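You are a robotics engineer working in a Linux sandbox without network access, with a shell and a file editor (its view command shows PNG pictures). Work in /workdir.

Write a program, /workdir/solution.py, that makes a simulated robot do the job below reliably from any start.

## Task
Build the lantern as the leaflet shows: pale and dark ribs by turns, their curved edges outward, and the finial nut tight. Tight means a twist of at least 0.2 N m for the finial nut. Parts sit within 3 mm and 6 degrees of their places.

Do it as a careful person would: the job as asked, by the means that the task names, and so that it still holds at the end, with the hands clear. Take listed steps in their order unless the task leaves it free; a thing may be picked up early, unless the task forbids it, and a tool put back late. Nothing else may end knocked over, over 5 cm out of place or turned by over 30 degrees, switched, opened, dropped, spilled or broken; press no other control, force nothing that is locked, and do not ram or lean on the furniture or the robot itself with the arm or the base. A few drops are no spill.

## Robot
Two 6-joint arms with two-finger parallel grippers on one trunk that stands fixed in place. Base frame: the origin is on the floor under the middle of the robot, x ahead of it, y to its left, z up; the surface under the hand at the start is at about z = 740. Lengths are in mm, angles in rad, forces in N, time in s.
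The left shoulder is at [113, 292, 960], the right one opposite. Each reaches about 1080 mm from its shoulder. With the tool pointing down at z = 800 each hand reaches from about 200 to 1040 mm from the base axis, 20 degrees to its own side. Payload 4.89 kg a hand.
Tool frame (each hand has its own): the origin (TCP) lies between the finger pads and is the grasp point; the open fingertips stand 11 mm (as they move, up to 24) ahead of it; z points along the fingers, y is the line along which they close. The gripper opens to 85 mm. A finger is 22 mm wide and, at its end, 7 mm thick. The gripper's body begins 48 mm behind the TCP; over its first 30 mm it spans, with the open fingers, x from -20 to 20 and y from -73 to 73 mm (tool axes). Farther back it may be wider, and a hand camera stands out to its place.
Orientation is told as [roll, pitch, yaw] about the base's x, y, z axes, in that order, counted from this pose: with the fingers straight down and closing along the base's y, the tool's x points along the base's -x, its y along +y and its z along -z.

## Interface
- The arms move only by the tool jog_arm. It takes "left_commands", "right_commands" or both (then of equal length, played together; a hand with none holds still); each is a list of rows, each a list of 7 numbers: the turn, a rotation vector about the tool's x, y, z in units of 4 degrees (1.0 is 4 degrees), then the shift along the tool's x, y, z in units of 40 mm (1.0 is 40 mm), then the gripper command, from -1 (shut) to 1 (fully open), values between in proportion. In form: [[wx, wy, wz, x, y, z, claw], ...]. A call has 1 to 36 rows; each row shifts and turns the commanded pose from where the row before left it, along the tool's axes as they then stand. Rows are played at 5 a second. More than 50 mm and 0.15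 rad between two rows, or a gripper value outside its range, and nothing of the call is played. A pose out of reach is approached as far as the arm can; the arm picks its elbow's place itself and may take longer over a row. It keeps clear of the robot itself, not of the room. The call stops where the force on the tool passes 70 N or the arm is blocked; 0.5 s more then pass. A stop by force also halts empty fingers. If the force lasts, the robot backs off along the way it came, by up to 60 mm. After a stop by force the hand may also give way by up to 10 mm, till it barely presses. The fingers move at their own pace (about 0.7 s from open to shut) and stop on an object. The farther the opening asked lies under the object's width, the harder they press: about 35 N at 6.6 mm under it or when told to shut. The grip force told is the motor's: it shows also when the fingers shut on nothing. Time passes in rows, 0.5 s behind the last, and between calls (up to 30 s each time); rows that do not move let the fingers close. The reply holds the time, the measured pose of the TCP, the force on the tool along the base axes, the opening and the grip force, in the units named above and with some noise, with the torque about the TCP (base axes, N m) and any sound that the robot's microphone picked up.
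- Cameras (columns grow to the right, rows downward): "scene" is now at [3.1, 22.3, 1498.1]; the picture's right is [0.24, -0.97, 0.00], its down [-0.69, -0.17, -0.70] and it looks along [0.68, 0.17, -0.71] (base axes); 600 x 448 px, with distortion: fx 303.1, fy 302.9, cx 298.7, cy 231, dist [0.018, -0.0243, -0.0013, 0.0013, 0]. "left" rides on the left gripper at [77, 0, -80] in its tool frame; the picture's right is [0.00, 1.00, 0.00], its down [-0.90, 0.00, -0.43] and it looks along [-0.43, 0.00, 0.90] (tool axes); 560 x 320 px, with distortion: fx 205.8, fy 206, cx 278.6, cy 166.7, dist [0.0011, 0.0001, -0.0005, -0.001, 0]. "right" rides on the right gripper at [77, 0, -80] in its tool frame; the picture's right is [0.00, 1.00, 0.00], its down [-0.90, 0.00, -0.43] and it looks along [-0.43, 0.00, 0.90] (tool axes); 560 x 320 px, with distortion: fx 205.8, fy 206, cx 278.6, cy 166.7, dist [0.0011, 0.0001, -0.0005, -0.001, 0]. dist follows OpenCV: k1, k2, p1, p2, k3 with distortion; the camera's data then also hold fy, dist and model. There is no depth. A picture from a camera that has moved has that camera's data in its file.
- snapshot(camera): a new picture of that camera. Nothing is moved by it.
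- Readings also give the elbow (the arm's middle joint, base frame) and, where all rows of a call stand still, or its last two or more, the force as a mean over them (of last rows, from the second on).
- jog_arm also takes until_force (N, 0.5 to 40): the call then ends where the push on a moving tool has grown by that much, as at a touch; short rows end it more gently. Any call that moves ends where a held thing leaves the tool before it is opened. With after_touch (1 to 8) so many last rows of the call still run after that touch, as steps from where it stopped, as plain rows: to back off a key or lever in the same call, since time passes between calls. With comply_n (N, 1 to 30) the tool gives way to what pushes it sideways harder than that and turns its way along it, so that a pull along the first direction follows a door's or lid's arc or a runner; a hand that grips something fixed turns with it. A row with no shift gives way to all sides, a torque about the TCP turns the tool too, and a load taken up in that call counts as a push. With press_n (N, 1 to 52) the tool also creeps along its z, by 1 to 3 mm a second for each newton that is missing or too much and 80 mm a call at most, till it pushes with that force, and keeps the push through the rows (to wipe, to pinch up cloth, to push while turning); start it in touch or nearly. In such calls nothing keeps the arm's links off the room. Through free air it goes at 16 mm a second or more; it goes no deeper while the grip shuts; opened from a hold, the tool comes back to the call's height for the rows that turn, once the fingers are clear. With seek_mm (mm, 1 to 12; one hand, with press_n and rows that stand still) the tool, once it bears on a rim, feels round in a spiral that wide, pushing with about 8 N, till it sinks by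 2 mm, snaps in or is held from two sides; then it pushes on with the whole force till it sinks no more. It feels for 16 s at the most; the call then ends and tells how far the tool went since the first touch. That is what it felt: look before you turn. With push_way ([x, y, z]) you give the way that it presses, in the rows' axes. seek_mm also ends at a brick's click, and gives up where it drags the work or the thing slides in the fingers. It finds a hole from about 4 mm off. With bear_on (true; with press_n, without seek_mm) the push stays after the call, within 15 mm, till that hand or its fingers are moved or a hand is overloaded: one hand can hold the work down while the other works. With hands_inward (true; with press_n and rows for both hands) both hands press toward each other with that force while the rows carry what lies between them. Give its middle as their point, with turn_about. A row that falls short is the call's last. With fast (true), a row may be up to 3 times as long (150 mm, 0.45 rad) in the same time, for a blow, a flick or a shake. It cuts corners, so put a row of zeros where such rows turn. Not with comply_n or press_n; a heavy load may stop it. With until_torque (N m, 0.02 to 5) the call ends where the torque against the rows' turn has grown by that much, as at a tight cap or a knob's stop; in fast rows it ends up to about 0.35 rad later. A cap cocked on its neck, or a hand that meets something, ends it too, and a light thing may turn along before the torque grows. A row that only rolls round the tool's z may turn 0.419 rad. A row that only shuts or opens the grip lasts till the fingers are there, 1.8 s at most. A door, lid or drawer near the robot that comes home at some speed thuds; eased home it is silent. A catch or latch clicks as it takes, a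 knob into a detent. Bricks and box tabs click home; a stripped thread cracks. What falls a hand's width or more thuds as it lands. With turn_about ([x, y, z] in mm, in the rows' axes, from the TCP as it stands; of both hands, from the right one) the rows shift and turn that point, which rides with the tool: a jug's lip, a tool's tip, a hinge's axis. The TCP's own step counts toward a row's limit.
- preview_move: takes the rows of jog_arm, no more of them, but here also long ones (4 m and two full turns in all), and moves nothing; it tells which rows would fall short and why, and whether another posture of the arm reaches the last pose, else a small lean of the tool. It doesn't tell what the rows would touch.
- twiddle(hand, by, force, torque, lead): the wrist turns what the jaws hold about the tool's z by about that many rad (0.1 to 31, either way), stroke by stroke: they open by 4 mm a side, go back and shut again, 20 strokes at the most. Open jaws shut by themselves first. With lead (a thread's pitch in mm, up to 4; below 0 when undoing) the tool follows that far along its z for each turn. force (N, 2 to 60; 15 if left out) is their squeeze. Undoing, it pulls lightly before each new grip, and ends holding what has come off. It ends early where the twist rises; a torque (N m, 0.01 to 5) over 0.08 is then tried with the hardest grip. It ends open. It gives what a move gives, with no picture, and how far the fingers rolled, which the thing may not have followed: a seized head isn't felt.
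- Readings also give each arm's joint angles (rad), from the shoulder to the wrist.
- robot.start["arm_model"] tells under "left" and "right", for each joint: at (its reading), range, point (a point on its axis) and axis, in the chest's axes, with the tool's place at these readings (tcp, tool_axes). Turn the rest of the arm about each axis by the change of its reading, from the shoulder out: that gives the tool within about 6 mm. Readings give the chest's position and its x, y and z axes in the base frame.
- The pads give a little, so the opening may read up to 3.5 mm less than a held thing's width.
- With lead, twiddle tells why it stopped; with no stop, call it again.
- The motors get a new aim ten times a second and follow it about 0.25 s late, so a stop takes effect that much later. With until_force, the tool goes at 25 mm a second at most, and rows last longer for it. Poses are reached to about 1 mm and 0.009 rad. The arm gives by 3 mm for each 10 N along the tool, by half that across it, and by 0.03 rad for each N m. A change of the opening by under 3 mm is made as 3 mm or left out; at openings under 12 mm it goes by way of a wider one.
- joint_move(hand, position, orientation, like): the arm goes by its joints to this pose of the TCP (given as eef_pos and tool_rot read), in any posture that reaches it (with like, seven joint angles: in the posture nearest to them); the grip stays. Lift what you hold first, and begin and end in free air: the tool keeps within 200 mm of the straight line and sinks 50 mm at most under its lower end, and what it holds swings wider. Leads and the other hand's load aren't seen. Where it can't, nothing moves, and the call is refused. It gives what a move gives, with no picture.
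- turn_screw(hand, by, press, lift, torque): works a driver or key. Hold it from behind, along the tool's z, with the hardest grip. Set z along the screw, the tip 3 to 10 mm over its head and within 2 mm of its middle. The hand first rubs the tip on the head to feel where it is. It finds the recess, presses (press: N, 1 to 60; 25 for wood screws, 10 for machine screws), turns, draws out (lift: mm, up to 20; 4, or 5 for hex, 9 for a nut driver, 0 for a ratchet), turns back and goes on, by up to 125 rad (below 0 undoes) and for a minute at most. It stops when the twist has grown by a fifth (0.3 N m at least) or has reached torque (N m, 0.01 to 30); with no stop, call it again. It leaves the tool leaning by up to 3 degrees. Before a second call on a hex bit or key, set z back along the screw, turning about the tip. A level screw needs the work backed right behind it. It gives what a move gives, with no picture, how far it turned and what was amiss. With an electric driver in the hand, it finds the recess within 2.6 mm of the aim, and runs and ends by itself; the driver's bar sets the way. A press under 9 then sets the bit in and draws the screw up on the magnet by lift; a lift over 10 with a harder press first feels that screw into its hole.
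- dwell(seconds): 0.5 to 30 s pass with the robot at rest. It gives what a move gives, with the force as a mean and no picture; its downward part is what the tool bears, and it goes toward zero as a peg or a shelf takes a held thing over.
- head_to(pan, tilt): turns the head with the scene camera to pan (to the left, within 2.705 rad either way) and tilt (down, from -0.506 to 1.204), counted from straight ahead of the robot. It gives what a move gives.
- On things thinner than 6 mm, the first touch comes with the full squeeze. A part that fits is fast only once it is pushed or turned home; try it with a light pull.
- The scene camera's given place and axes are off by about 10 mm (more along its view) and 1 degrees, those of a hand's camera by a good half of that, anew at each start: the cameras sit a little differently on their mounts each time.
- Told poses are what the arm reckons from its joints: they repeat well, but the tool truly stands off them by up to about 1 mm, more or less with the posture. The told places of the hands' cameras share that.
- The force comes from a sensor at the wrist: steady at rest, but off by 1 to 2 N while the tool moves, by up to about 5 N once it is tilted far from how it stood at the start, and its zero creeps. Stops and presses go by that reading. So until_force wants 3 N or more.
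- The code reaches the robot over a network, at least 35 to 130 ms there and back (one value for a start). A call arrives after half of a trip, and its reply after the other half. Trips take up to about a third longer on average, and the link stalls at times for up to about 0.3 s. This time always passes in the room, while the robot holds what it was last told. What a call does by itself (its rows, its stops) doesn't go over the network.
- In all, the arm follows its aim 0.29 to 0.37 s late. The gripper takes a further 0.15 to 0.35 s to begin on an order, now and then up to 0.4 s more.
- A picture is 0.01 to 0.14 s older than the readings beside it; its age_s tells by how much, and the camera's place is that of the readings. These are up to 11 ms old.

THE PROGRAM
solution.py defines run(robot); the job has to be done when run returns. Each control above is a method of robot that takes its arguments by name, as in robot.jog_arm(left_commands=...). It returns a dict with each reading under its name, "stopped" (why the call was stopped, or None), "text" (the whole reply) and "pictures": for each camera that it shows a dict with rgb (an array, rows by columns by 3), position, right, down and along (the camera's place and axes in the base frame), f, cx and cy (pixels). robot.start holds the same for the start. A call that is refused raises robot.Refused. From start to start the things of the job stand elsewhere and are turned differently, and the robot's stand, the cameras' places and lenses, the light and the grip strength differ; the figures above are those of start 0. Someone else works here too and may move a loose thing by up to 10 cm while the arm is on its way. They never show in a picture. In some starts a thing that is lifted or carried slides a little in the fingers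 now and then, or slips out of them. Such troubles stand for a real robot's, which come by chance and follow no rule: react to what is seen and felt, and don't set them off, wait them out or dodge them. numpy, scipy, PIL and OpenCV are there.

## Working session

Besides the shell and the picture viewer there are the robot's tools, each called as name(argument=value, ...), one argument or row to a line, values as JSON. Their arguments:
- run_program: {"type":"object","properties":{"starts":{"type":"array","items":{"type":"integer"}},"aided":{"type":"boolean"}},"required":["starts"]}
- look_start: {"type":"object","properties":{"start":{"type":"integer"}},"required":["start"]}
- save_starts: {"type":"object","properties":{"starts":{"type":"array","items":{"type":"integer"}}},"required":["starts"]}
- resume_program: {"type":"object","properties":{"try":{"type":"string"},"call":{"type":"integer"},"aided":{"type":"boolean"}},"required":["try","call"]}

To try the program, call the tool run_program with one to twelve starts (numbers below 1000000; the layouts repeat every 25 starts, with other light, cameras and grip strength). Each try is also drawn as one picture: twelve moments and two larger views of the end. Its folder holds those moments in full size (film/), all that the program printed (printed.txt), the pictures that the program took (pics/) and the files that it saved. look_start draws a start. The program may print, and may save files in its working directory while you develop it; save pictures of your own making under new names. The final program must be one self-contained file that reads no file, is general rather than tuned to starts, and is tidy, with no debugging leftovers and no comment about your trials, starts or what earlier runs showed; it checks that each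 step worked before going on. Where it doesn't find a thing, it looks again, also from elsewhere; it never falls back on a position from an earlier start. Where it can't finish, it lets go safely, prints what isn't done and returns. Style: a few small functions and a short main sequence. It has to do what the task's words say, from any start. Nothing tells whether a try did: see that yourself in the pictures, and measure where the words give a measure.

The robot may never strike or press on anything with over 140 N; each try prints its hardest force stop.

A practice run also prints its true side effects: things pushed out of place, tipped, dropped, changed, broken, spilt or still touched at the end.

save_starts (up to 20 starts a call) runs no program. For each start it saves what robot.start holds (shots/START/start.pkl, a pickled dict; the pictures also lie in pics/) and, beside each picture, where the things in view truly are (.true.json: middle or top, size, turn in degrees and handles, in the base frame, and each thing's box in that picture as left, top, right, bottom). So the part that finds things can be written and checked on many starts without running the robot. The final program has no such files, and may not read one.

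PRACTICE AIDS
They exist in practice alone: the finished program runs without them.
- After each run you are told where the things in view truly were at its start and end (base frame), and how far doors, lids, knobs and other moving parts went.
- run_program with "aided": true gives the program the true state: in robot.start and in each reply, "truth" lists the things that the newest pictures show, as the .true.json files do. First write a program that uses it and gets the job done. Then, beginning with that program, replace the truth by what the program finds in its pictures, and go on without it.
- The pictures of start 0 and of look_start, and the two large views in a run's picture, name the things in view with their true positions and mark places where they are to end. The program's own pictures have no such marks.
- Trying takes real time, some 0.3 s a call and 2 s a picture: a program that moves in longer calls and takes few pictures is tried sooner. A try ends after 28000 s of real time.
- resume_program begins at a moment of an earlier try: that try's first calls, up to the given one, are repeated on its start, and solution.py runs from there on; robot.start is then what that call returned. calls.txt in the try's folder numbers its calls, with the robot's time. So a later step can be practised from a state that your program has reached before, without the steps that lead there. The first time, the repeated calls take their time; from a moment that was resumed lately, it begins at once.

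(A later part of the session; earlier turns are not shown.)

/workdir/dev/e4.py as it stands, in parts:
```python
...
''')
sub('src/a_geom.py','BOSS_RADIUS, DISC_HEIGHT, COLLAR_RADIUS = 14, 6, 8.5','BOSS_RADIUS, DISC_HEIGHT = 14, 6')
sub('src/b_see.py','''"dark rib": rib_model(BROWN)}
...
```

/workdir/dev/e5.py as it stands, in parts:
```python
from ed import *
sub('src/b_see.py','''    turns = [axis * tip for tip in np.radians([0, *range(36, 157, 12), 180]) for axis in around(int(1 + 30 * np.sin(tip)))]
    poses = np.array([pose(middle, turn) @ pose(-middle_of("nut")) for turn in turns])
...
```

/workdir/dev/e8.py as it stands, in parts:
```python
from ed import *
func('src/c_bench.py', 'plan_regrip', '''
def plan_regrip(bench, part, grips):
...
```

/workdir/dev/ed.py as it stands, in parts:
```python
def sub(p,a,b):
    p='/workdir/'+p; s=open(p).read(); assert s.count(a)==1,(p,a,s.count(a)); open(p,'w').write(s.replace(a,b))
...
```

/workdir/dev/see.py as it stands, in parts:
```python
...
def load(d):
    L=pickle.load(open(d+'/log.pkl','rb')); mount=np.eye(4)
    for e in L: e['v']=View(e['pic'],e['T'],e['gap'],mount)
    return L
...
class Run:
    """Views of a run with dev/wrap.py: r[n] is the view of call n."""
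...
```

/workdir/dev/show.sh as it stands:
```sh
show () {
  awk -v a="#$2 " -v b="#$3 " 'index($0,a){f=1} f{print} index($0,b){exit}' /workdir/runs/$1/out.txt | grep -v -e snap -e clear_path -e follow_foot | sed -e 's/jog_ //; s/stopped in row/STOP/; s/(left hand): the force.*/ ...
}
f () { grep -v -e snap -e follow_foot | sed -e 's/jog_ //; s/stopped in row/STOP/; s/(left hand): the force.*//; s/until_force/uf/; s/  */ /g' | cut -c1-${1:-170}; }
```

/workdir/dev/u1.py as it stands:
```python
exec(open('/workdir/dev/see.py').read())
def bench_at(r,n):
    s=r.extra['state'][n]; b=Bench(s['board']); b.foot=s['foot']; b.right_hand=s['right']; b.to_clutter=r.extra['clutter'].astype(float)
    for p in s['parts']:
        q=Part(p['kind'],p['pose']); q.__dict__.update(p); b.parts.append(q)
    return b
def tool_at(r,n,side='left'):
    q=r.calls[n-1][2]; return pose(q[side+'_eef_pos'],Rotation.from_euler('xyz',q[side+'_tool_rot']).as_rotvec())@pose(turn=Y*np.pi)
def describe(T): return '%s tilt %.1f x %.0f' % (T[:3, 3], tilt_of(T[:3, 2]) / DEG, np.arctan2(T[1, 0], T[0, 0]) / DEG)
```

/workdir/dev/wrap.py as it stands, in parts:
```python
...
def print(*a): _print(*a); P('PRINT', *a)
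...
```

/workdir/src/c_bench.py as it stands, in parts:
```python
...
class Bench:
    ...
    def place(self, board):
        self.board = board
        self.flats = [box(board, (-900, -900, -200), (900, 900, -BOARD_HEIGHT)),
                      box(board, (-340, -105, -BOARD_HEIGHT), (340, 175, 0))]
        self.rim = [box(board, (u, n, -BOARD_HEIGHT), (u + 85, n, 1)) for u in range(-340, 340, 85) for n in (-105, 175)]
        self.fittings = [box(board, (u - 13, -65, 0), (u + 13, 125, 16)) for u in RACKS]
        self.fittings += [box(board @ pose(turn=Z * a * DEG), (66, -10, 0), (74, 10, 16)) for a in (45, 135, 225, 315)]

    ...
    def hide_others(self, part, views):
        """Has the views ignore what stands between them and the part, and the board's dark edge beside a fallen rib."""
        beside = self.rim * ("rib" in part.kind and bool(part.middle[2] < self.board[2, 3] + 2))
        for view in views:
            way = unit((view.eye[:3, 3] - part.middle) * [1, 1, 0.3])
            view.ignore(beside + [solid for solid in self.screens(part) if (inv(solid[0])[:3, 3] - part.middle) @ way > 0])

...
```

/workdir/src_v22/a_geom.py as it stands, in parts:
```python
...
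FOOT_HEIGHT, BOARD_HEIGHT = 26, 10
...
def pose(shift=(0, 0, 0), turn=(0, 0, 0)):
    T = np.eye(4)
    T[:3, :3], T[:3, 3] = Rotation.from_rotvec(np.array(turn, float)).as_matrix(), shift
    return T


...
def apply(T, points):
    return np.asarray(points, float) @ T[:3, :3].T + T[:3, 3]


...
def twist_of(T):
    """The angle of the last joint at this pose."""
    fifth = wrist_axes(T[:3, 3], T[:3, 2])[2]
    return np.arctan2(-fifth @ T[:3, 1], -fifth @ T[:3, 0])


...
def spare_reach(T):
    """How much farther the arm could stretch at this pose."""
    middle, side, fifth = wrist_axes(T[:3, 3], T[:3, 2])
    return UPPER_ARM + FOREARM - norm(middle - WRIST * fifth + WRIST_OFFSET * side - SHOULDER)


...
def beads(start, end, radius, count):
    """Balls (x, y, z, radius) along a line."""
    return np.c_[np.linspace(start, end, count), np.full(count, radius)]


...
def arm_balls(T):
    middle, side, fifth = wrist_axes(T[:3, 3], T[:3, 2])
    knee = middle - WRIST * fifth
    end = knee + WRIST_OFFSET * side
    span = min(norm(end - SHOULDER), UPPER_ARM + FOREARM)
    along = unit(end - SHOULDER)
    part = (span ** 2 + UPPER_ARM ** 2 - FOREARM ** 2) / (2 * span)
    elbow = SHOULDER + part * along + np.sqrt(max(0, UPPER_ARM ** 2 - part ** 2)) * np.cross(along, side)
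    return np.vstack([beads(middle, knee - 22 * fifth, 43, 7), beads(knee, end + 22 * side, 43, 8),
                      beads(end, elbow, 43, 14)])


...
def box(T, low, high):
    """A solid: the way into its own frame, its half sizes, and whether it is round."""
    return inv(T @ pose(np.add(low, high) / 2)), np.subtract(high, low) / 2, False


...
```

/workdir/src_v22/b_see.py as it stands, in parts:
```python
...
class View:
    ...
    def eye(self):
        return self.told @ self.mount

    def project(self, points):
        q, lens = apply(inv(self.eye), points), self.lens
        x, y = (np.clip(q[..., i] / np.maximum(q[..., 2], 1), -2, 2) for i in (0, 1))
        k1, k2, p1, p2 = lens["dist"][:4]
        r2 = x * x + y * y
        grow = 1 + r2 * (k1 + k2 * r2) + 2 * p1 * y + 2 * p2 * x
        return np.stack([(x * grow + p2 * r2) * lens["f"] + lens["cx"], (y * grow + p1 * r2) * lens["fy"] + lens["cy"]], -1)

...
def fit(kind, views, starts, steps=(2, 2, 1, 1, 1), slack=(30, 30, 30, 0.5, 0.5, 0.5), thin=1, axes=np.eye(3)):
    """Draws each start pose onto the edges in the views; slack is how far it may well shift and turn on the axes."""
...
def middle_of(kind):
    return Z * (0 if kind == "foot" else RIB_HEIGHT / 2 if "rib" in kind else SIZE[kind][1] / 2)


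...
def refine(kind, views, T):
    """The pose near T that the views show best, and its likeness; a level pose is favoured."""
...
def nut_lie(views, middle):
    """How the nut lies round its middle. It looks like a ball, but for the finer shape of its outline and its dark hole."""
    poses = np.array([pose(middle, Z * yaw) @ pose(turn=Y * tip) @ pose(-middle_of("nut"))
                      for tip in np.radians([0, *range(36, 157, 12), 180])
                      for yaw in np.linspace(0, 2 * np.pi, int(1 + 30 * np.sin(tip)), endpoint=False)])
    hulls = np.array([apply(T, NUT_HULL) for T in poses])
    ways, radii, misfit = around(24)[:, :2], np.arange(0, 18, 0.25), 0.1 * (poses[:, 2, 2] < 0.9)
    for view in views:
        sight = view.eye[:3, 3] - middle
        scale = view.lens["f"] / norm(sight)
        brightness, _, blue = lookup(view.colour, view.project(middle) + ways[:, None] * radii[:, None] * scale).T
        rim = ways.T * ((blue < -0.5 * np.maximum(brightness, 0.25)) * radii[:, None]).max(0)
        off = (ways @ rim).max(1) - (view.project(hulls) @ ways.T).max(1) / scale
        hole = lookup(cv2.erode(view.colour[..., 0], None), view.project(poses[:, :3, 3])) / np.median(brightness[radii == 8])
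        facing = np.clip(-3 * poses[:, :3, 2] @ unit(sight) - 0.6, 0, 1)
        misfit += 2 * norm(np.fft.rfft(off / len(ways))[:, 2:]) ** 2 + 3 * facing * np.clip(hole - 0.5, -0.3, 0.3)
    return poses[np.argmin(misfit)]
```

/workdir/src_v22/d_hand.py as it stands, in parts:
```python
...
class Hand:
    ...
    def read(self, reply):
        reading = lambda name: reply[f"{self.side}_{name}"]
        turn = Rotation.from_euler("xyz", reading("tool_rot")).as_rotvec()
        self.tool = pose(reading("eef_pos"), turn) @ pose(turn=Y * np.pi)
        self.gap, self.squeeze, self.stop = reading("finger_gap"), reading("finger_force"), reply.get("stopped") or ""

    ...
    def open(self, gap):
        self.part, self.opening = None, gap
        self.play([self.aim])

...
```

```bash
cd /workdir && . dev/show.sh && grep -n "slipped" runs/024_start358/out.txt; awk '/#385 /{f=1} f{print} /#411 /{exit}' runs/024_start367/out.txt | sed 's/hardest press of base, trunk or arm so far: 35 N//' | f 170; echo; awk '/#236 /{f=1} f{print} /#250 /{exit}' runs/024_start367/out.txt | sed 's/hardest press of base, trunk or arm so far: 35 N//' | f 170
```

```text
531:PRINT The nut: it slipped out of the fingers.
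566:PRINT The nut: it slipped out of the fingers.
 clear_path (0.0s) [533. 129. 891.]
 #386 t=835 l 12 [532.4 128.6 891.8] F [ 1.6 0.2 -0.7] gap 72.0 
 recognise (0.0s) nut 0.73 [592.1 231.5 748.9] tilt 0.0 x -4 ERR [ 0.1 0.5 -1.1] true tilt 0 yaw 100.0
 plan_seating (0.5s) lean 0 width 27 open 47 at [592.1 231.5 778.8] tilt 180.0 x 176
take nut
 clear_path (0.0s) [592. 232. 839.]
 #388 t=840 l 18 [591.6 231.3 839.1] F [-0.3 -0.1 0. ] gap 46.7 
 #389 t=841 l 1 [591.5 231.3 839. ] F [-0.3 -0.4 0. ] gap 46.7 
 shift_of (0.0s) nut 0.4 edges 0.65 ERR [ 0.1 0.5 -1.1] true tilt 0 yaw 100.0
 #391 t=844 l 8 {'uf': 8} [591.5 231.7 779.6] F [ 0.3 -0.1 0.3] gap 46.7 
 #392 t=846 l 1 [591.5 231.6 779.7] F [ 0.1 -0.1 0.9] gap 26.8 
 #393 t=848 l 4 {'uf': 20} [591. 231.5 823.8] F [-0.1 -0.1 -1. ] gap 26.8 
put
 clear_path (0.3s) [ 592. 232. 1011.] [ 728. 289. 1011.] [728. 289. 986.]
 INJECT drop at row 11 of 13
 #394 t=854 l 1 [728.3 289.1 985.6] F [0.5 0.1 0.3] gap 0.0 
PRINT The nut: it slipped out of the fingers.
recover nut
 #395 t=855 l 1 [728.3 289. 985.6] F [0.6 0.2 0.2] gap 14.1 
 #396 t=858 l 5 {'uf': 15} [ 729.5 288.7 1045.2] F [ 0.2 -0.1 -0.1] gap 14.1 
find nut
 clear_path (0.0s) [ 716. 289. 1097.]
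 #397 t=860 l 4 [ 716.3 289. 1096.6] F [ 0.2 0.5 -0.1] gap 14.1 
 clear_path (0.0s) [ 626. 230. 1061.]
 #399 t=863 l 10 [ 626. 230.1 1060.2] F [ 1.4 0.9 -0.5] gap 14.1 
 recognise (0.1s) nut 0.68 [729.9 289.5 923.5] tilt 0.1 x -136 ERR [ 0.9 0.5 -1.5] true tilt 0 yaw 97.0
 clear_path (0.0s) [ 730. 228. 1100.]
 #401 t=867 l 13 [ 730.4 227.4 1099.9] F [ 1.1 0. -0.2] gap 14.1 
 clear_path (0.0s) [ 627. 349. 1065.]
 #403 t=873 l 25 [ 628.2 348.5 1065.3] F [-0.4 0.7 -0.2] gap 14.1 
 recognise (0.1s) nut 0.71 [729.4 289.4 924.3] tilt 0.0 x -141 ERR [ 0.4 0.4 -0.7] true tilt 0 yaw 97.0
 look_closer (0.5s) nut [729.4 289.4 924.3] tilt 0.0 x -141 ERR [ 0.4 0.4 -0.7] true tilt 0 yaw 97.0
 plan_seating (0.0s) None
 plan_seating (0.5s) lean 0 width 27 open 47 at [729.4 289.4 954.2] tilt 180.0 x 39
 plan_regrip (0.9s) lean 0 width 27 open 47 at [729.4 289.4 950.2] tilt 180.0 x 174
take nut
 clear_path (0.0s) [ 729. 289. 1010.]
 #405 t=877 l 11 [ 730.1 288.4 1009.7] F [0.2 0.4 0.1] gap 14.1 
 #406 t=878 l 1 [ 729.9 288.6 1009.9] F [0.2 0.3 0.4] gap 46.7 
 shift_of (0.0s) nut 0.4 edges 0.65 ERR [ 0.4 0.4 -0.7] true tilt 0 yaw 97.0
 #408 t=881 l 8 {'uf': 8} [730.3 288.7 949.8] F [0. 0.2 0.4] gap 46.7 
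 #409 t=883 l 1 [730.3 289.2 950.2] F [0.2 1.9 0.5] gap 26.4 
unscrew
 #410 t=914 twid l 0 {'by': -31} [726.4 289.8 955.6] F [ 0.4 0.4 -1.5] gap 26.8 |fingers rolled: -5.952|strokes: 4|stopped: it has come off its thread and is still held
 #411 t=915 l 1 [726.4 289.8 955.6] F [ 0.4 0.4 -1.5] gap 26.8 

 #236 t=515 l 11 [791.2 142.6 885.9] F [ 1.9 0.7 -0.3] gap 14.1 
 recognise (0.1s) dark rib 0.63 [861.1 288.3 756.8] tilt 89.8 x 12 ERR [-0.5 0.4 0.1] true tilt 90 yaw 12.0
 clear_path (0.0s) [871. 216. 923.]
 #238 t=518 l 10 [871.2 215.4 923.3] F [ 0.9 -0.1 -0.4] gap 14.1 
 clear_path (0.1s) [881. 239. 923.]
 #240 t=526 l 32 [880.8 238.4 922.4] F [ 0.3 -0.1 0. ] gap 14.1 
 recognise (0.2s) dark rib 0.70 [861.4 288.4 756.6] tilt 89.9 x 12 ERR [-0.2 0.5 -0.2] true tilt 90 yaw 12.0
 look_closer (0.6s) dark rib [861.4 288.4 756.6] tilt 89.9 x 12 ERR [-0.2 0.5 -0.2] true tilt 90 yaw 12.0
 plan_seating (0.3s) None
 plan_regrip (0.0s) None
 plan_handover (0.7s) lean 80 width 34 open 54 at [867.8 238. 779.8] tilt 159.3 x -75
take dark rib
 clear_path (0.1s) [852. 224. 836.]
 #242 t=535 l 36 [852.3 223.3 835.7] F [ 0.6 0.6 -0.1] gap 14.1 
 #243 t=536 l 1 [852.3 223.3 835.7] F [ 1.1 0.5 -0.1] gap 54.0 
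 shift_of (0.0s) dark rib 0.2 edges 0.71 ERR [-0.2 0.5 -0.2] true tilt 90 yaw 12.0
 #245 t=540 l 8 {'uf': 8} [870.1 236.9 788.5] F [ 0.5 -0.2 -0.5] gap 54.0 the left forearm leant on something, up to 35 N|
 #246 t=541 l 1 [870.7 237.3 787.8] F [ 0.7 0.2 -0.3] gap 0.0 the left forearm leant on something, up to 35 N|
PRINT The dark rib: the fingers didn't shut on it.
recover dark rib
 #247 t=542 l 1 [871. 237.3 787.8] F [0.9 0.5 0. ] gap 14.1 the left forearm leant on something, up to 33 N|
 #248 t=546 l 5 {'uf': 15} [852.3 223.6 835.3] F [ 1.1 0.8 -0.7] gap 14.1 the left forearm leant on something, up to 31 N|
find dark rib
 clear_path (0.0s) [871. 216. 923.]
 #249 t=548 l 7 [872.1 215.1 923. ] F [ 0.5 0.4 -0.9] gap 14.1 
```

```bash
cd /workdir/dev && cat > y2.py <<'EOF'
exec(open('u1.py').read())
import pickle
st,calls,ex=pickle.load(open('/workdir/runs/024_start367/log.pkl','rb'))
for n in (242,245,248): 
    q=calls[n-1][2]; print(n,[l for l in q['text'].split('\n') if l.startswith('left') or 'leant' in l or 'allow' in l])
r=Run('024_start367'); T=tool_at(r,245); print(describe(T),twist_of(T),spare_reach(T)); print(arm_balls(T)[[0,6,7,14,15,28]].round())
for t in st['truth']: 
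    if 'leaf' in t['name']: print(t)
EOF
python3 y2.py; ls /workdir/runs/024_start367/film; grep -n "#27[0-9] \|#26[0-9] " /workdir/runs/024_start367/out.txt | grep -v snap | cut -c1-110 | head -12
```

```text
242 ['left_eef_pos: [852.3, 223.3, 835.7]', 'left_tool_rot: [-0.328, -0.162, 1.84]', 'left_contact_force: [0.6, 0.6, -0.1]', 'left_moment: [-0.07, 0.08, 0.0]', 'left_finger_gap: 14.1', 'left_finger_force: 0.0', 'left_joint angles: [0.161, 0.864, 0.0, 1.237, 2.342, 1.848, 1.939]', 'left_elbow: [378.1, 362.1, 1236.0]', "left joints allow a turn about the tool's z of: [4.887, -1.047]"]
245 ['left_eef_pos: [870.1, 236.9, 788.5]', 'left_tool_rot: [-0.339, -0.159, 1.84]', 'left_contact_force: [0.5, -0.2, -0.5]', 'left_moment: [0.01, 0.07, 0.0]', 'left_finger_gap: 54.0', 'left_finger_force: 0.1', 'left_joint angles: [0.14, 0.955, 0.0, 1.206, 2.417, 1.843, 1.916]', 'left_elbow: [403.1, 365.1, 1206.1]', "left joints allow a turn about the tool's z of: [4.887, -1.047]", 'the left forearm leant on something, up to 35 N']
248 ['left_eef_pos: [852.3, 223.6, 835.3]', 'left_tool_rot: [-0.327, -0.164, 1.841]', 'left_contact_force: [1.1, 0.8, -0.7]', 'left_moment: [-0.1, 0.16, 0.0]', 'left_finger_gap: 14.1', 'left_finger_force: 0.0', 'left_joint angles: [0.161, 0.864, 0.0, 1.237, 2.339, 1.85, 1.941]', 'left_elbow: [378.2, 362.1, 1236.1]', "left joints allow a turn about the tool's z of: [4.887, -1.047]", 'the left forearm leant on something, up to 31 N']
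[870.1 236.9 788.5] tilt 158.6 x -75 1.916414470225424 144.91719351623
[[ 802.  181. 1014.   43.]
 [ 685.  197.  983.   43.]
 [ 706.  194.  988.   43.]
 [ 728.  349.  988.   43.]
 [ 725.  327.  988.   43.]
 [ 403.  372. 1207.   43.]]
00_0s.png
01_36s.png
02_66s.png
03_111s.png
04_170s.png
05_245s.png
06_317s.png
07_447s.png
08_633s.png
09_832s.png
10_925s.png
11_1150s.png
497:    #260 t=574 jog_ l 8 {'until_force': 8} [871.3 223.9 780.5] F [-2.5  1.4  4.6] gap 56.0 hardest press o
498:    #261 t=577 jog_ l 1  [871.7 223.9 780.3] F [-0.5 -0.1  4.2] gap 34.8 hardest press of base, trunk or a
499:    #262 t=579 jog_ l 4 {'until_force': 20} [871.8 224.1 823.6] F [ 0.3  0.8 -1.3] gap 34.8 hardest press 
501:    #263 t=584 jog_ r 23  [ 563.5   86.1 1007.4] F [ 2.2 -2.   1.2] gap 19.9 hardest press of base, trunk 
502:    #264 t=586 jog_ r 3  [ 563.4   86.1 1007.3] F [ 2.  -2.   1.2] gap 19.9 hardest press of base, trunk o
503:    #265 t=586 jog_ r 1 {'until_force': 15} [ 565.9   84.4 1009.5] F [ 1.5 -2.3  0.9] gap 19.9 hardest pre
505:    #266 t=591 jog_ l 17  [ 692.   143.8 1020.7] F [ 0.8  0.  -0.6] gap 34.8 hardest press of base, trunk 
506:    #267 t=592 jog_ r 3  [ 608.6  127.1 1008.6] F [ 2.  -1.9  1.1] gap 19.9 hardest press of base, trunk o
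507:    #268 t=595 jog_ r 8 {'until_force': 8} [ 650.5  169.3 1008.9] F [ 2.4 -2.7  1.1] gap 19.9 hardest pres
508:    #269 t=596 jog_ r 1  [ 650.4  169.2 1009.1] F [ 2.6 -3.   1.6] gap 6.1 hardest press of base, trunk or
509:    #270 t=598 jog_ l 1  [ 692.2  143.6 1020.5] F [ 0.3  0.  -0.2] gap 48.8 hardest press of base, trunk o
510:    #271 t=601 jog_ l 5 {'until_force': 15} [ 695.1  140.2 1080.2] F [ 0.1  0.  -0.9] gap 48.8 hardest pre
```

View /workdir/runs/024_start367/film/08_633s.png

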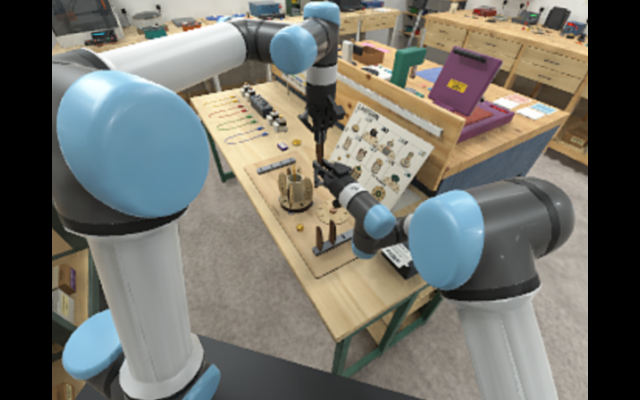

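```bash
cd /workdir/dev && cat >> y2.py <<'EOF'
m=st['arm_model']['left']; 
def chain(q):
    T=np.eye(4); out=[]
    for j,a in zip(m['joints'],q):
        p=np.array(j['point'],float); ax=np.array(j['axis'],float)
        out.append((apply(T,p)+[0,0,960],T[:3,:3]@ax))
        T=T@pose(p,ax*(a-j['at']))@pose(-p)
    return out,apply(T,m['tcp'])+[0,0,960]
print(m.keys())
o,t=chain(calls[244][2]['left_joint angles'])
for p,a in o: print(p.round(),a.round(2))
print(t)
EOF
python3 y2.py | tail -10
```

```text
245 ['left_eef_pos: [870.1, 236.9, 788.5]', 'left_tool_rot: [-0.339, -0.159, 1.84]', 'left_contact_force: [0.5, -0.2, -0.5]', 'left_moment: [0.01, 0.07, 0.0]', 'left_finger_gap: 54.0', 'left_finger_force: 0.1', 'left_joint angles: [0.14, 0.955, 0.0, 1.206, 2.417, 1.843, 1.916]', 'left_elbow: [403.1, 365.1, 1206.1]', "left joints allow a turn about the tool's z of: [4.887, -1.047]", 'the left forearm leant on something, up to 35 N']
248 ['left_eef_pos: [852.3, 223.6, 835.3]', 'left_tool_rot: [-0.327, -0.164, 1.841]', 'left_contact_force: [1.1, 0.8, -0.7]', 'left_moment: [-0.1, 0.16, 0.0]', 'left_finger_gap: 14.1', 'left_finger_force: 0.0', 'left_joint angles: [0.161, 0.864, 0.0, 1.237, 2.339, 1.85, 1.941]', 'left_elbow: [378.2, 362.1, 1236.1]', "left joints allow a turn about the tool's z of: [4.887, -1.047]", 'the left forearm leant on something, up to 31 N']
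[870.1 236.9 788.5] tilt 158.6 x -75 1.916414470225424 144.91719351623
[[ 802.  181. 1014.   43.]
 [ 685.  197.  983.   43.]
 [ 706.  194.  988.   43.]
 [ 728.  349.  988.   43.]
 [ 725.  327.  988.   43.]
 [ 403.  372. 1207.   43.]]
dict_keys(['at', 'range', 'point', 'axis', 'slides', 'tcp', 'tool_axes'])Traceback (most recent call last):
  File "/workdir/dev/y2.py", line 18, in <module>
    o,t=chain(calls[244][2]['left_joint angles'])
        ~~~~~^^^^^^^^^^^^^^^^^^^^^^^^^^^^^^^^^^^^
  File "/workdir/dev/y2.py", line 12, in chain
    for j,a in zip(m['joints'],q):
                   ~^^^^^^^^^^
KeyError: 'joints'
```

```bash
cd /workdir/dev && cat > y3.py <<'EOF'
exec(open('u1.py').read())
import pickle
st,calls,ex=pickle.load(open('/workdir/runs/024_start367/log.pkl','rb'))
m=st['arm_model']['left']
def chain(q):
    T=np.eye(4); out=[]
    for at,p,ax,a in zip(m['at'],m['point'],m['axis'],q):
        p=np.array(p,float); ax=np.array(ax,float)
        out.append((apply(T,p)+[0,0,960],T[:3,:3]@ax))
        T=T@pose(p,ax*(a-at))@pose(-p)
    return out,apply(T,m['tcp'])+[0,0,960]
o,t=chain(calls[244][2]['left_joint angles'])
for p,a in o: print(p.round(),a.round(2))
print(t)
EOF
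python3 y3.py | tail -10; grep -h "leant" /workdir/runs/0*/out.txt | cut -c1-200 | sed 's/.*\] gap//' | sort | uniq -c | sort -rn | head
```

```text
[ 60. 420. 960.] [ 0.  0. -1.]
[ 41. 283. 960.] [0.14 0.99 0.  ]
[ 41. 283. 960.] [0. 0. 0.]
[ 403.  365. 1205.] [0.14 0.99 0.  ]
[725. 319. 987.] [-0.14 -0.99 -0.  ]
[707. 193. 987.] [ 0.96 -0.13  0.25]
[831. 203. 919.] [-0.28 -0.23  0.93]
[870.65 236.3  787.15]
      1  54.0 the left forearm leant on something, up to 35 N|hardest press of base, trunk or arm so far: 35 N
      1  14.1 the left forearm leant on something, up to 33 N|hardest press of base, trunk or arm so far: 35 N
      1  14.1 the left forearm leant on something, up to 31 N|hardest press of base, trunk or arm so far: 35 N
      1  0.0 the left forearm leant on something, up to 35 N|hardest press of base, trunk or arm so far: 35 N
      1  0.0 the left forearm leant on something, up to 29 N
      1  0.0 the left forearm leant on something, up to 26 N
```

```bash
cd /workdir && grep -H "leant" runs/0*/out.txt | grep -v 024_start367 | cut -c1-220; cd dev; cat > y4.py <<'EOF'
exec(open('u1.py').read())
import pickle,sys
st,calls,ex=pickle.load(open('/workdir/runs/%s/log.pkl'%sys.argv[1],'rb'))
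m=st['arm_model']['left']
def chain(q):
    T=np.eye(4); out=[]
    for at,p,ax,a in zip(m['at'],m['point'],m['axis'],q):
        p=np.array(p,float); ax=np.array(ax,float)
        out.append(apply(T,p)+[0,0,960])
        T=T@pose(p,ax*(a-at))@pose(-p)
    return np.array(out)
for n,(a,k,q) in enumerate(calls):
    if isinstance(q,dict) and 'leant' in q.get('text',''): print(n+1,chain(q['left_joint angles'])[3:].round().tolist(), list(ex['state'].values())[-1]['foot'][:3,3])
EOF
for r in $(grep -l leant ../runs/0*/out.txt); do python3 y4.py $(basename $(dirname $r)); done
```

```text
runs/021_start349/out.txt:    #369 t=857 jog_ l 8 {'until_force': 6} [873.  122.6 781.1] F [-0.7 -0.5  1.8] gap 0.0 the left forearm leant on something, up to 26 N
runs/021_start349/out.txt:    #370 t=860 jog_ l 7 {'until_force': 8} [821.6 103.4 774.9] F [0.  0.3 2.3] gap 0.0 the left forearm leant on something, up to 29 N
369 [[408.0, 299.0, 1172.0], [706.0, 203.0, 936.0], [666.0, 82.0, 936.0], [803.0, 82.0, 897.0]] [726.74 290.67 768.74]
370 [[388.0, 288.0, 1196.0], [661.0, 186.0, 933.0], [616.0, 67.0, 933.0], [751.0, 63.0, 892.0]] [726.74 290.67 768.74]
245 [[403.0, 365.0, 1205.0], [725.0, 319.0, 987.0], [707.0, 193.0, 987.0], [831.0, 203.0, 919.0]] [729.11 289.47 775.1 ]
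246 [[403.0, 365.0, 1205.0], [725.0, 321.0, 987.0], [708.0, 195.0, 987.0], [831.0, 205.0, 919.0]] [729.11 289.47 775.1 ]
247 [[403.0, 365.0, 1205.0], [725.0, 321.0, 987.0], [707.0, 195.0, 987.0], [831.0, 205.0, 919.0]] [729.11 289.47 775.1 ]
248 [[378.0, 361.0, 1236.0], [712.0, 307.0, 1038.0], [691.0, 182.0, 1038.0], [814.0, 190.0, 968.0]] [729.11 289.47 775.1 ]
```

```bash
cd /workdir && . dev/show.sh && sed -n 520,566p runs/024_start358/out.txt | f 150 | grep -v clear_path; awk '/mount nut/{f=1} f' runs/024_start361/out.txt | f 150 | grep -v clear_path | head -50
```

```text
 recognise (0.0s) nut 0.73 [605.7 293.7 748.6] tilt 0.0 x -5 ERR [-0.3 -0.3 -1.4] true tilt 0 yaw -101.0
 plan_seating (0.4s) lean 0 width 27 open 47 at [605.7 293.7 778.4] tilt 180.0 x 175
take nut
 #281 t=624 l 17 [606. 294.8 838.6] F [0.2 0.1 0.1] gap 47.2 
 #282 t=625 l 1 [606.1 294.8 838.6] F [0.3 0.3 0. ] gap 47.2 
 shift_of (0.0s) nut 0.6 edges 0.64 ERR [-0.3 -0.3 -1.4] true tilt 0 yaw -101.0
 #284 t=628 l 8 {'uf': 8} [606.3 294.6 777.9] F [0. 0.1 0.2] gap 47.2 
 #285 t=630 l 1 [606.2 294.6 777.9] F [0.2 0.1 0.4] gap 26.8 
 #286 t=632 l 4 {'uf': 20} [606.1 294.9 822.8] F [ 0.4 0. -0.3] gap 0.0 STOP 4 (left hand): the held thing left the tool; the commanded pose is now th
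PRINT The nut: it slipped out of the fingers.
recover nut
 #287 t=633 l 1 [606.1 294.9 822.8] F [ 0.6 -0.2 -0.5] gap 14.0 
 #288 t=637 l 4 {'uf': 15} [605.5 295. 882.2] F [ 0.3 0. -0.1] gap 14.0 
find nut
 #289 t=638 l 4 [593.3 294.6 929.5] F [0.2 0.8 0. ] gap 14.0 
 #291 t=641 l 10 [502.1 235.6 893.3] F [-1.1 0.9 1.1] gap 14.0 
 recognise (0.0s) nut 0.72 [608.8 302.2 747.8] tilt 0.0 x 0 ERR [-0.2 0.2 -2.2] true tilt 0 yaw -117.0
 #293 t=645 l 12 [608.2 240.7 924.3] F [-0.6 0.1 -0.2] gap 14.0 
 #295 t=648 l 12 [712.5 242.4 936.6] F [-0.2 -0.8 -0.4] gap 14.0 
 recognise (0.1s) nut 0.76 [608.2 302. 748.8] tilt 0.0 x -2 ERR [-0.8 -0. -1.2] true tilt 0 yaw -117.0
 look_closer (0.4s) nut [608.2 302. 748.8] tilt 0.0 x 0 ERR [-0.8 -0. -1.2] true tilt 0 yaw -117.0
 plan_seating (0.3s) lean 0 width 27 open 47 at [608.2 302. 778.7] tilt 180.0 x -105
take nut
 #297 t=654 l 22 [608. 302. 838.] F [0.3 0. 0.2] gap 14.0 
 #298 t=655 l 1 [608. 302. 838.] F [0.2 0.2 0.1] gap 46.8 
 shift_of (0.0s) nut 0.4 edges 0.67 ERR [-0.8 -0. -1.2] true tilt 0 yaw -117.0
 #300 t=658 l 8 {'uf': 8} [608.3 301.6 776.6] F [0.1 0.3 0.1] gap 46.8 
 #301 t=660 l 1 [608.2 301.6 776.6] F [0.3 0.2 0.4] gap 26.5 
 #302 t=663 l 4 {'uf': 20} [607.8 301.7 821.8] F [ 0.2 0.1 -1. ] gap 26.5 
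put
 INJECT drop at row 10 of 23
 #303 t=669 l 1 [ 667.6 330.8 1006.3] F [ 0.3 0. -0.1] gap 0.0 
PRINT The nut: it slipped out of the fingers.
mount nut
find nut
 #279 t=577 l 8 [469.3 271.9 919.6] F [ 0.3 -0.2 0.6] gap 71.5 
 #281 t=580 l 10 [396.4 193.8 883.8] F [ 1.2 -0.8 1.5] gap 72.0 
 recognise (0.0s) nut 0.70 [479.6 279.3 740.5] tilt 0.0 x -8 ERR [ 0.6 0.3 -1.5] true tilt 14 yaw 72.0
 plan_seating (0.0s) None
 plan_seating (0.5s) lean 0 width 27 open 47 at [479.6 279.3 770.4] tilt 180.0 x 172
 plan_regrip (0.8s) lean 10 width 27 open 47 at [481.7 277.7 767.9] tilt 170.0 x 142
take nut
 #283 t=586 l 20 [489.2 271. 827.6] F [-0.2 -0.5 0.2] gap 46.7 
 #284 t=587 l 1 [489.1 271. 827.7] F [-0.6 -0.2 0.3] gap 46.7 
 shift_of (0.0s) nut 0.7 edges 0.61 ERR [ 0.6 0.3 -1.5] true tilt 14 yaw 72.0
 #286 t=590 l 8 {'uf': 8} [481.5 276.9 772.9] F [0.3 0.2 1.8] gap 46.7 STOP 8 
PRINT The nut: the fingers met something on their way to it.
recover nut
 #287 t=591 l 1 [481.5 276.9 773. ] F [-0.1 0.1 1.4] gap 46.7 
 #288 t=594 l 4 {'uf': 15} [489.8 270.8 831.5] F [-0.5 0.4 -0.4] gap 46.7 
find nut
 #289 t=596 l 6 [469.2 284.7 918.3] F [-0.1 -0.3 0. ] gap 46.7 
 #291 t=600 l 17 [448.7 393.6 882.9] F [ 1.2 -1.4 -1.4] gap 46.7 
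 recognise (0.0s) nut 0.66 [479.7 278.1 740.9] tilt 0.2 x -6 ERR [ 0.7 -0.9 -1.1] true tilt 14 yaw 72.0
 #293 t=604 l 15 [491.1 284.6 918.8] F [-0.4 -0.3 -0.5] gap 46.7 
 #295 t=607 l 10 [539.7 380.9 882.4] F [ 0.4 -1.2 -1.4] gap 46.7 
 recognise (0.1s) nut 0.70 [479.4 278.4 740.8] tilt 0.1 x -9 ERR [ 0.4 -0.6 -1.2] true tilt 14 yaw 72.0
 look_closer (0.4s) nut [470.2 283.3 746.8] tilt 60.0 x -28 ERR [ 0.4 -0.6 -1.2] true tilt 14 yaw 72.0
 plan_seating (0.0s) None
 plan_seating (0.5s) lean 0 width 27 open 47 at [493.1 271.2 761.7] tilt 120.0 x 152
 plan_regrip (0.6s) lean 50 width 27 open 47 at [485.1 280. 772.8] tilt 164.2 x 143
take nut
 #297 t=613 l 20 [500.9 285.2 830.3] F [-0.2 -0.3 -0.3] gap 46.7 
 #298 t=614 l 1 [500.8 285.2 830.3] F [-0.1 -0.3 -0.2] gap 46.7 
 shift_of (0.0s) nut 0.6 edges 0.44 ERR [ 0.4 -0.6 -1.2] true tilt 14 yaw 72.0
 #300 t=617 l 8 {'uf': 8} [484.7 279.6 771. ] F [-0.3 -0.2 -0.1] gap 46.7 
 #301 t=619 l 1 [484.6 279.5 771.4] F [-0.9 -0.9 1.8] gap 26.9 
 #302 t=621 l 4 {'uf': 20} [484.8 280.1 816.2] F [-0.4 -0.5 -1.1] gap 26.4 
put
 INJECT drop at row 8 of 21
 #303 t=626 l 1 [515.3 282.5 815.9] F [ 0.3 -0.2 0.8] gap 0.0 heard: thud
PRINT The nut: it slipped out of the fingers.
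recover nut
 #304 t=627 l 1 [515.3 282.5 815.9] F [ 0.3 -0.3 1. ] gap 14.1 
 #305 t=630 l 4 {'uf': 15} [496.3 269.6 871.7] F [ 0.5 -0.4 0.7] gap 14.1 
find nut
 #306 t=632 l 4 [507.3 286.1 934.4] F [ 0.4 -0.8 0.1] gap 14.1 
 #308 t=635 l 10 [416.6 227.5 898. ] F [ 1. -0.7 1.7] gap 14.1 
 recognise (0.0s) nut 0.06 [514.2 289.2 758.2] tilt 34.9 x 23 ERR [133.5 -44.4 756.1] true tilt 180 yaw -56.0
 seek_out (0.4s) nut 0.51 [669.9 371.7 870.7] tilt 48.3 x 138 ERR [290.1 45.9 866.7] true tilt 180 yaw -56.0
 #310 t=638 l 10 [ 670.3 366.9 1044.6] F [ 0.2 -0.1 0.2] gap 14.1 
 #312 t=643 l 18 [ 623. 408.2 1042.9] F [ 1. -0.7 0. ] gap 14.1 
 recognise (0.0s) nut 0.07 [669.9 371.7 870.7] tilt 48.3 x 138 ERR [290.1 45.9 866.7] true tilt 180 yaw -56.0
```

```bash
cd /workdir/dev && cat > e9.py <<'EOF'
from ed import *
sub('src/a_geom.py', '''    return np.vstack([beads(middle, knee - 22 * fifth, 43, 7), beads(knee, end + 22 * side, 43, 8),
                      beads(end, elbow, 43, 14)])''', '''    return np.vstack([beads(middle, knee - 22 * fifth, 43, 7), beads(knee, end, 43, 7),
                      beads(end - 40 * side, end + 35 * side, 60, 4), beads(end, elbow, 60, 12)])''')
sub('src/c_bench.py', 'box(board, (-340, -105, -BOARD_HEIGHT), (340, 175, 0))]', 'box(board, (-342, -107, -BOARD_HEIGHT), (342, 177, 0))]')
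sub('src/b_see.py', 'np.radians([0, *range(36, 157, 12), 180])', 'np.radians([0, 16, *range(36, 157, 12), 180])')
EOF
python3 e9.py && cd .. && dev/build.sh dev/wrap.py && cd dev && cat w13.py && python3 w13.py | tail -30
```

```text
1726 solution.py
exec(open("w9.py").read().rsplit("if __name__",1)[0])
for tag,ALL,sl in (('first4',G,slice(0,4)),('last4',G,slice(2,6)),('pairs',PAIRS,slice(0,2))):
    out=[];AX=[]
    for g in ALL:
        b,part,views=setup(g[sl]); b.hide_others(part,views); T,s=refine('nut',views,part.pose); L=nut_lie(views,apply(T,middle_of('nut'))); out.append((g[0]['t']['tilt'],tilt(L))); AX.append(L[:3,2])
    out=np.array(out); print(tag,len(out),out[np.abs(out[:,0]-out[:,1])>12].tolist())
    if tag=='first4': A0=np.array(AX)
    if tag=='last4': print(np.sort(np.arccos(np.clip((A0*AX).sum(1),-1,1))/DEG).round()[-20:])
first4 54 [[59.0, 72.0]]
last4 54 [[0.0, 15.999999999999972], [0.0, 15.999999999999972], [48.0, 15.999999999999972], [59.0, 36.00000000000001]]
[ 0.  0.  0.  0.  0. 11. 12. 12. 12. 12. 12. 12. 14. 14. 16. 16. 17. 17. 34. 77.]
pairs 64 [[0.0, 15.999999999999972], [0.0, 15.999999999999972], [0.0, 96.0], [180.0, 156.0], [180.0, 156.0], [180.0, 156.0], [90.0, 15.999999999999924], [90.0, 108.0], [180.0, 156.0], [90.0, 15.999999999999993], [0.0, 84.0], [180.0, 156.0], [180.0, 156.0], [180.0, 156.0], [180.0, 156.0], [180.0, 156.0], [14.0, 72.0], [0.0, 15.999999999999993], [0.0, 48.000000000000014]]
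```

```bash
cd /workdir/dev && python3 - <<'EOF'
from ed import *
sub('src/b_see.py', '0.1 * (poses[:, 2, 2] < 0.9)', '0.1 * (poses[:, 2, 2] < 0.99)')
EOF
cd .. && dev/build.sh dev/wrap.py && cd dev && python3 w13.py | head -3; cat > y5.py <<'EOF'
exec(open('u1.py').read())
r=Run('024_start361'); b=bench_at(r,296); part=[p for p in b.parts if p.kind=='nut'][0]
views=[r[n] for n in (290,292,294,296)]
b.hide_others(part,views); T,s=refine('nut',views,part.pose); print(describe(T),s, describe(fit('nut',views,T)[0])); print(describe(nut_lie(views,apply(T,middle_of('nut')))))
import cv2
ims=[]
for n,v in zip((290,292,294,296),views):
    c=v.project(part.middle).astype(int); rgb=v.lens['rgb']; ims.append(cv2.resize(rgb[c[1]-25:c[1]+25,c[0]-25:c[0]+25],None,fx=5,fy=5,interpolation=cv2.INTER_CUBIC))
cv2.imwrite('/workdir/v/a.png',np.hstack(ims)[...,::-1])
EOF
python3 y5.py
```

```text
1726 solution.py
first4 54 [[59.0, 72.0]]
last4 54 [[0.0, 15.999999999999972], [59.0, 36.00000000000001]]
[ 0.  0.  0.  0.  0.  0. 11. 12. 12. 12. 12. 12. 12. 14. 14. 15. 16. 17. 17. 77.]
[479.4  278.39 740.77] tilt 0.1 x -9 0.7040266881123274 [479.94 276.4  741.49] tilt 11.0 x -9
[470.19 283.23 746.77] tilt 60.0 x -28
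```

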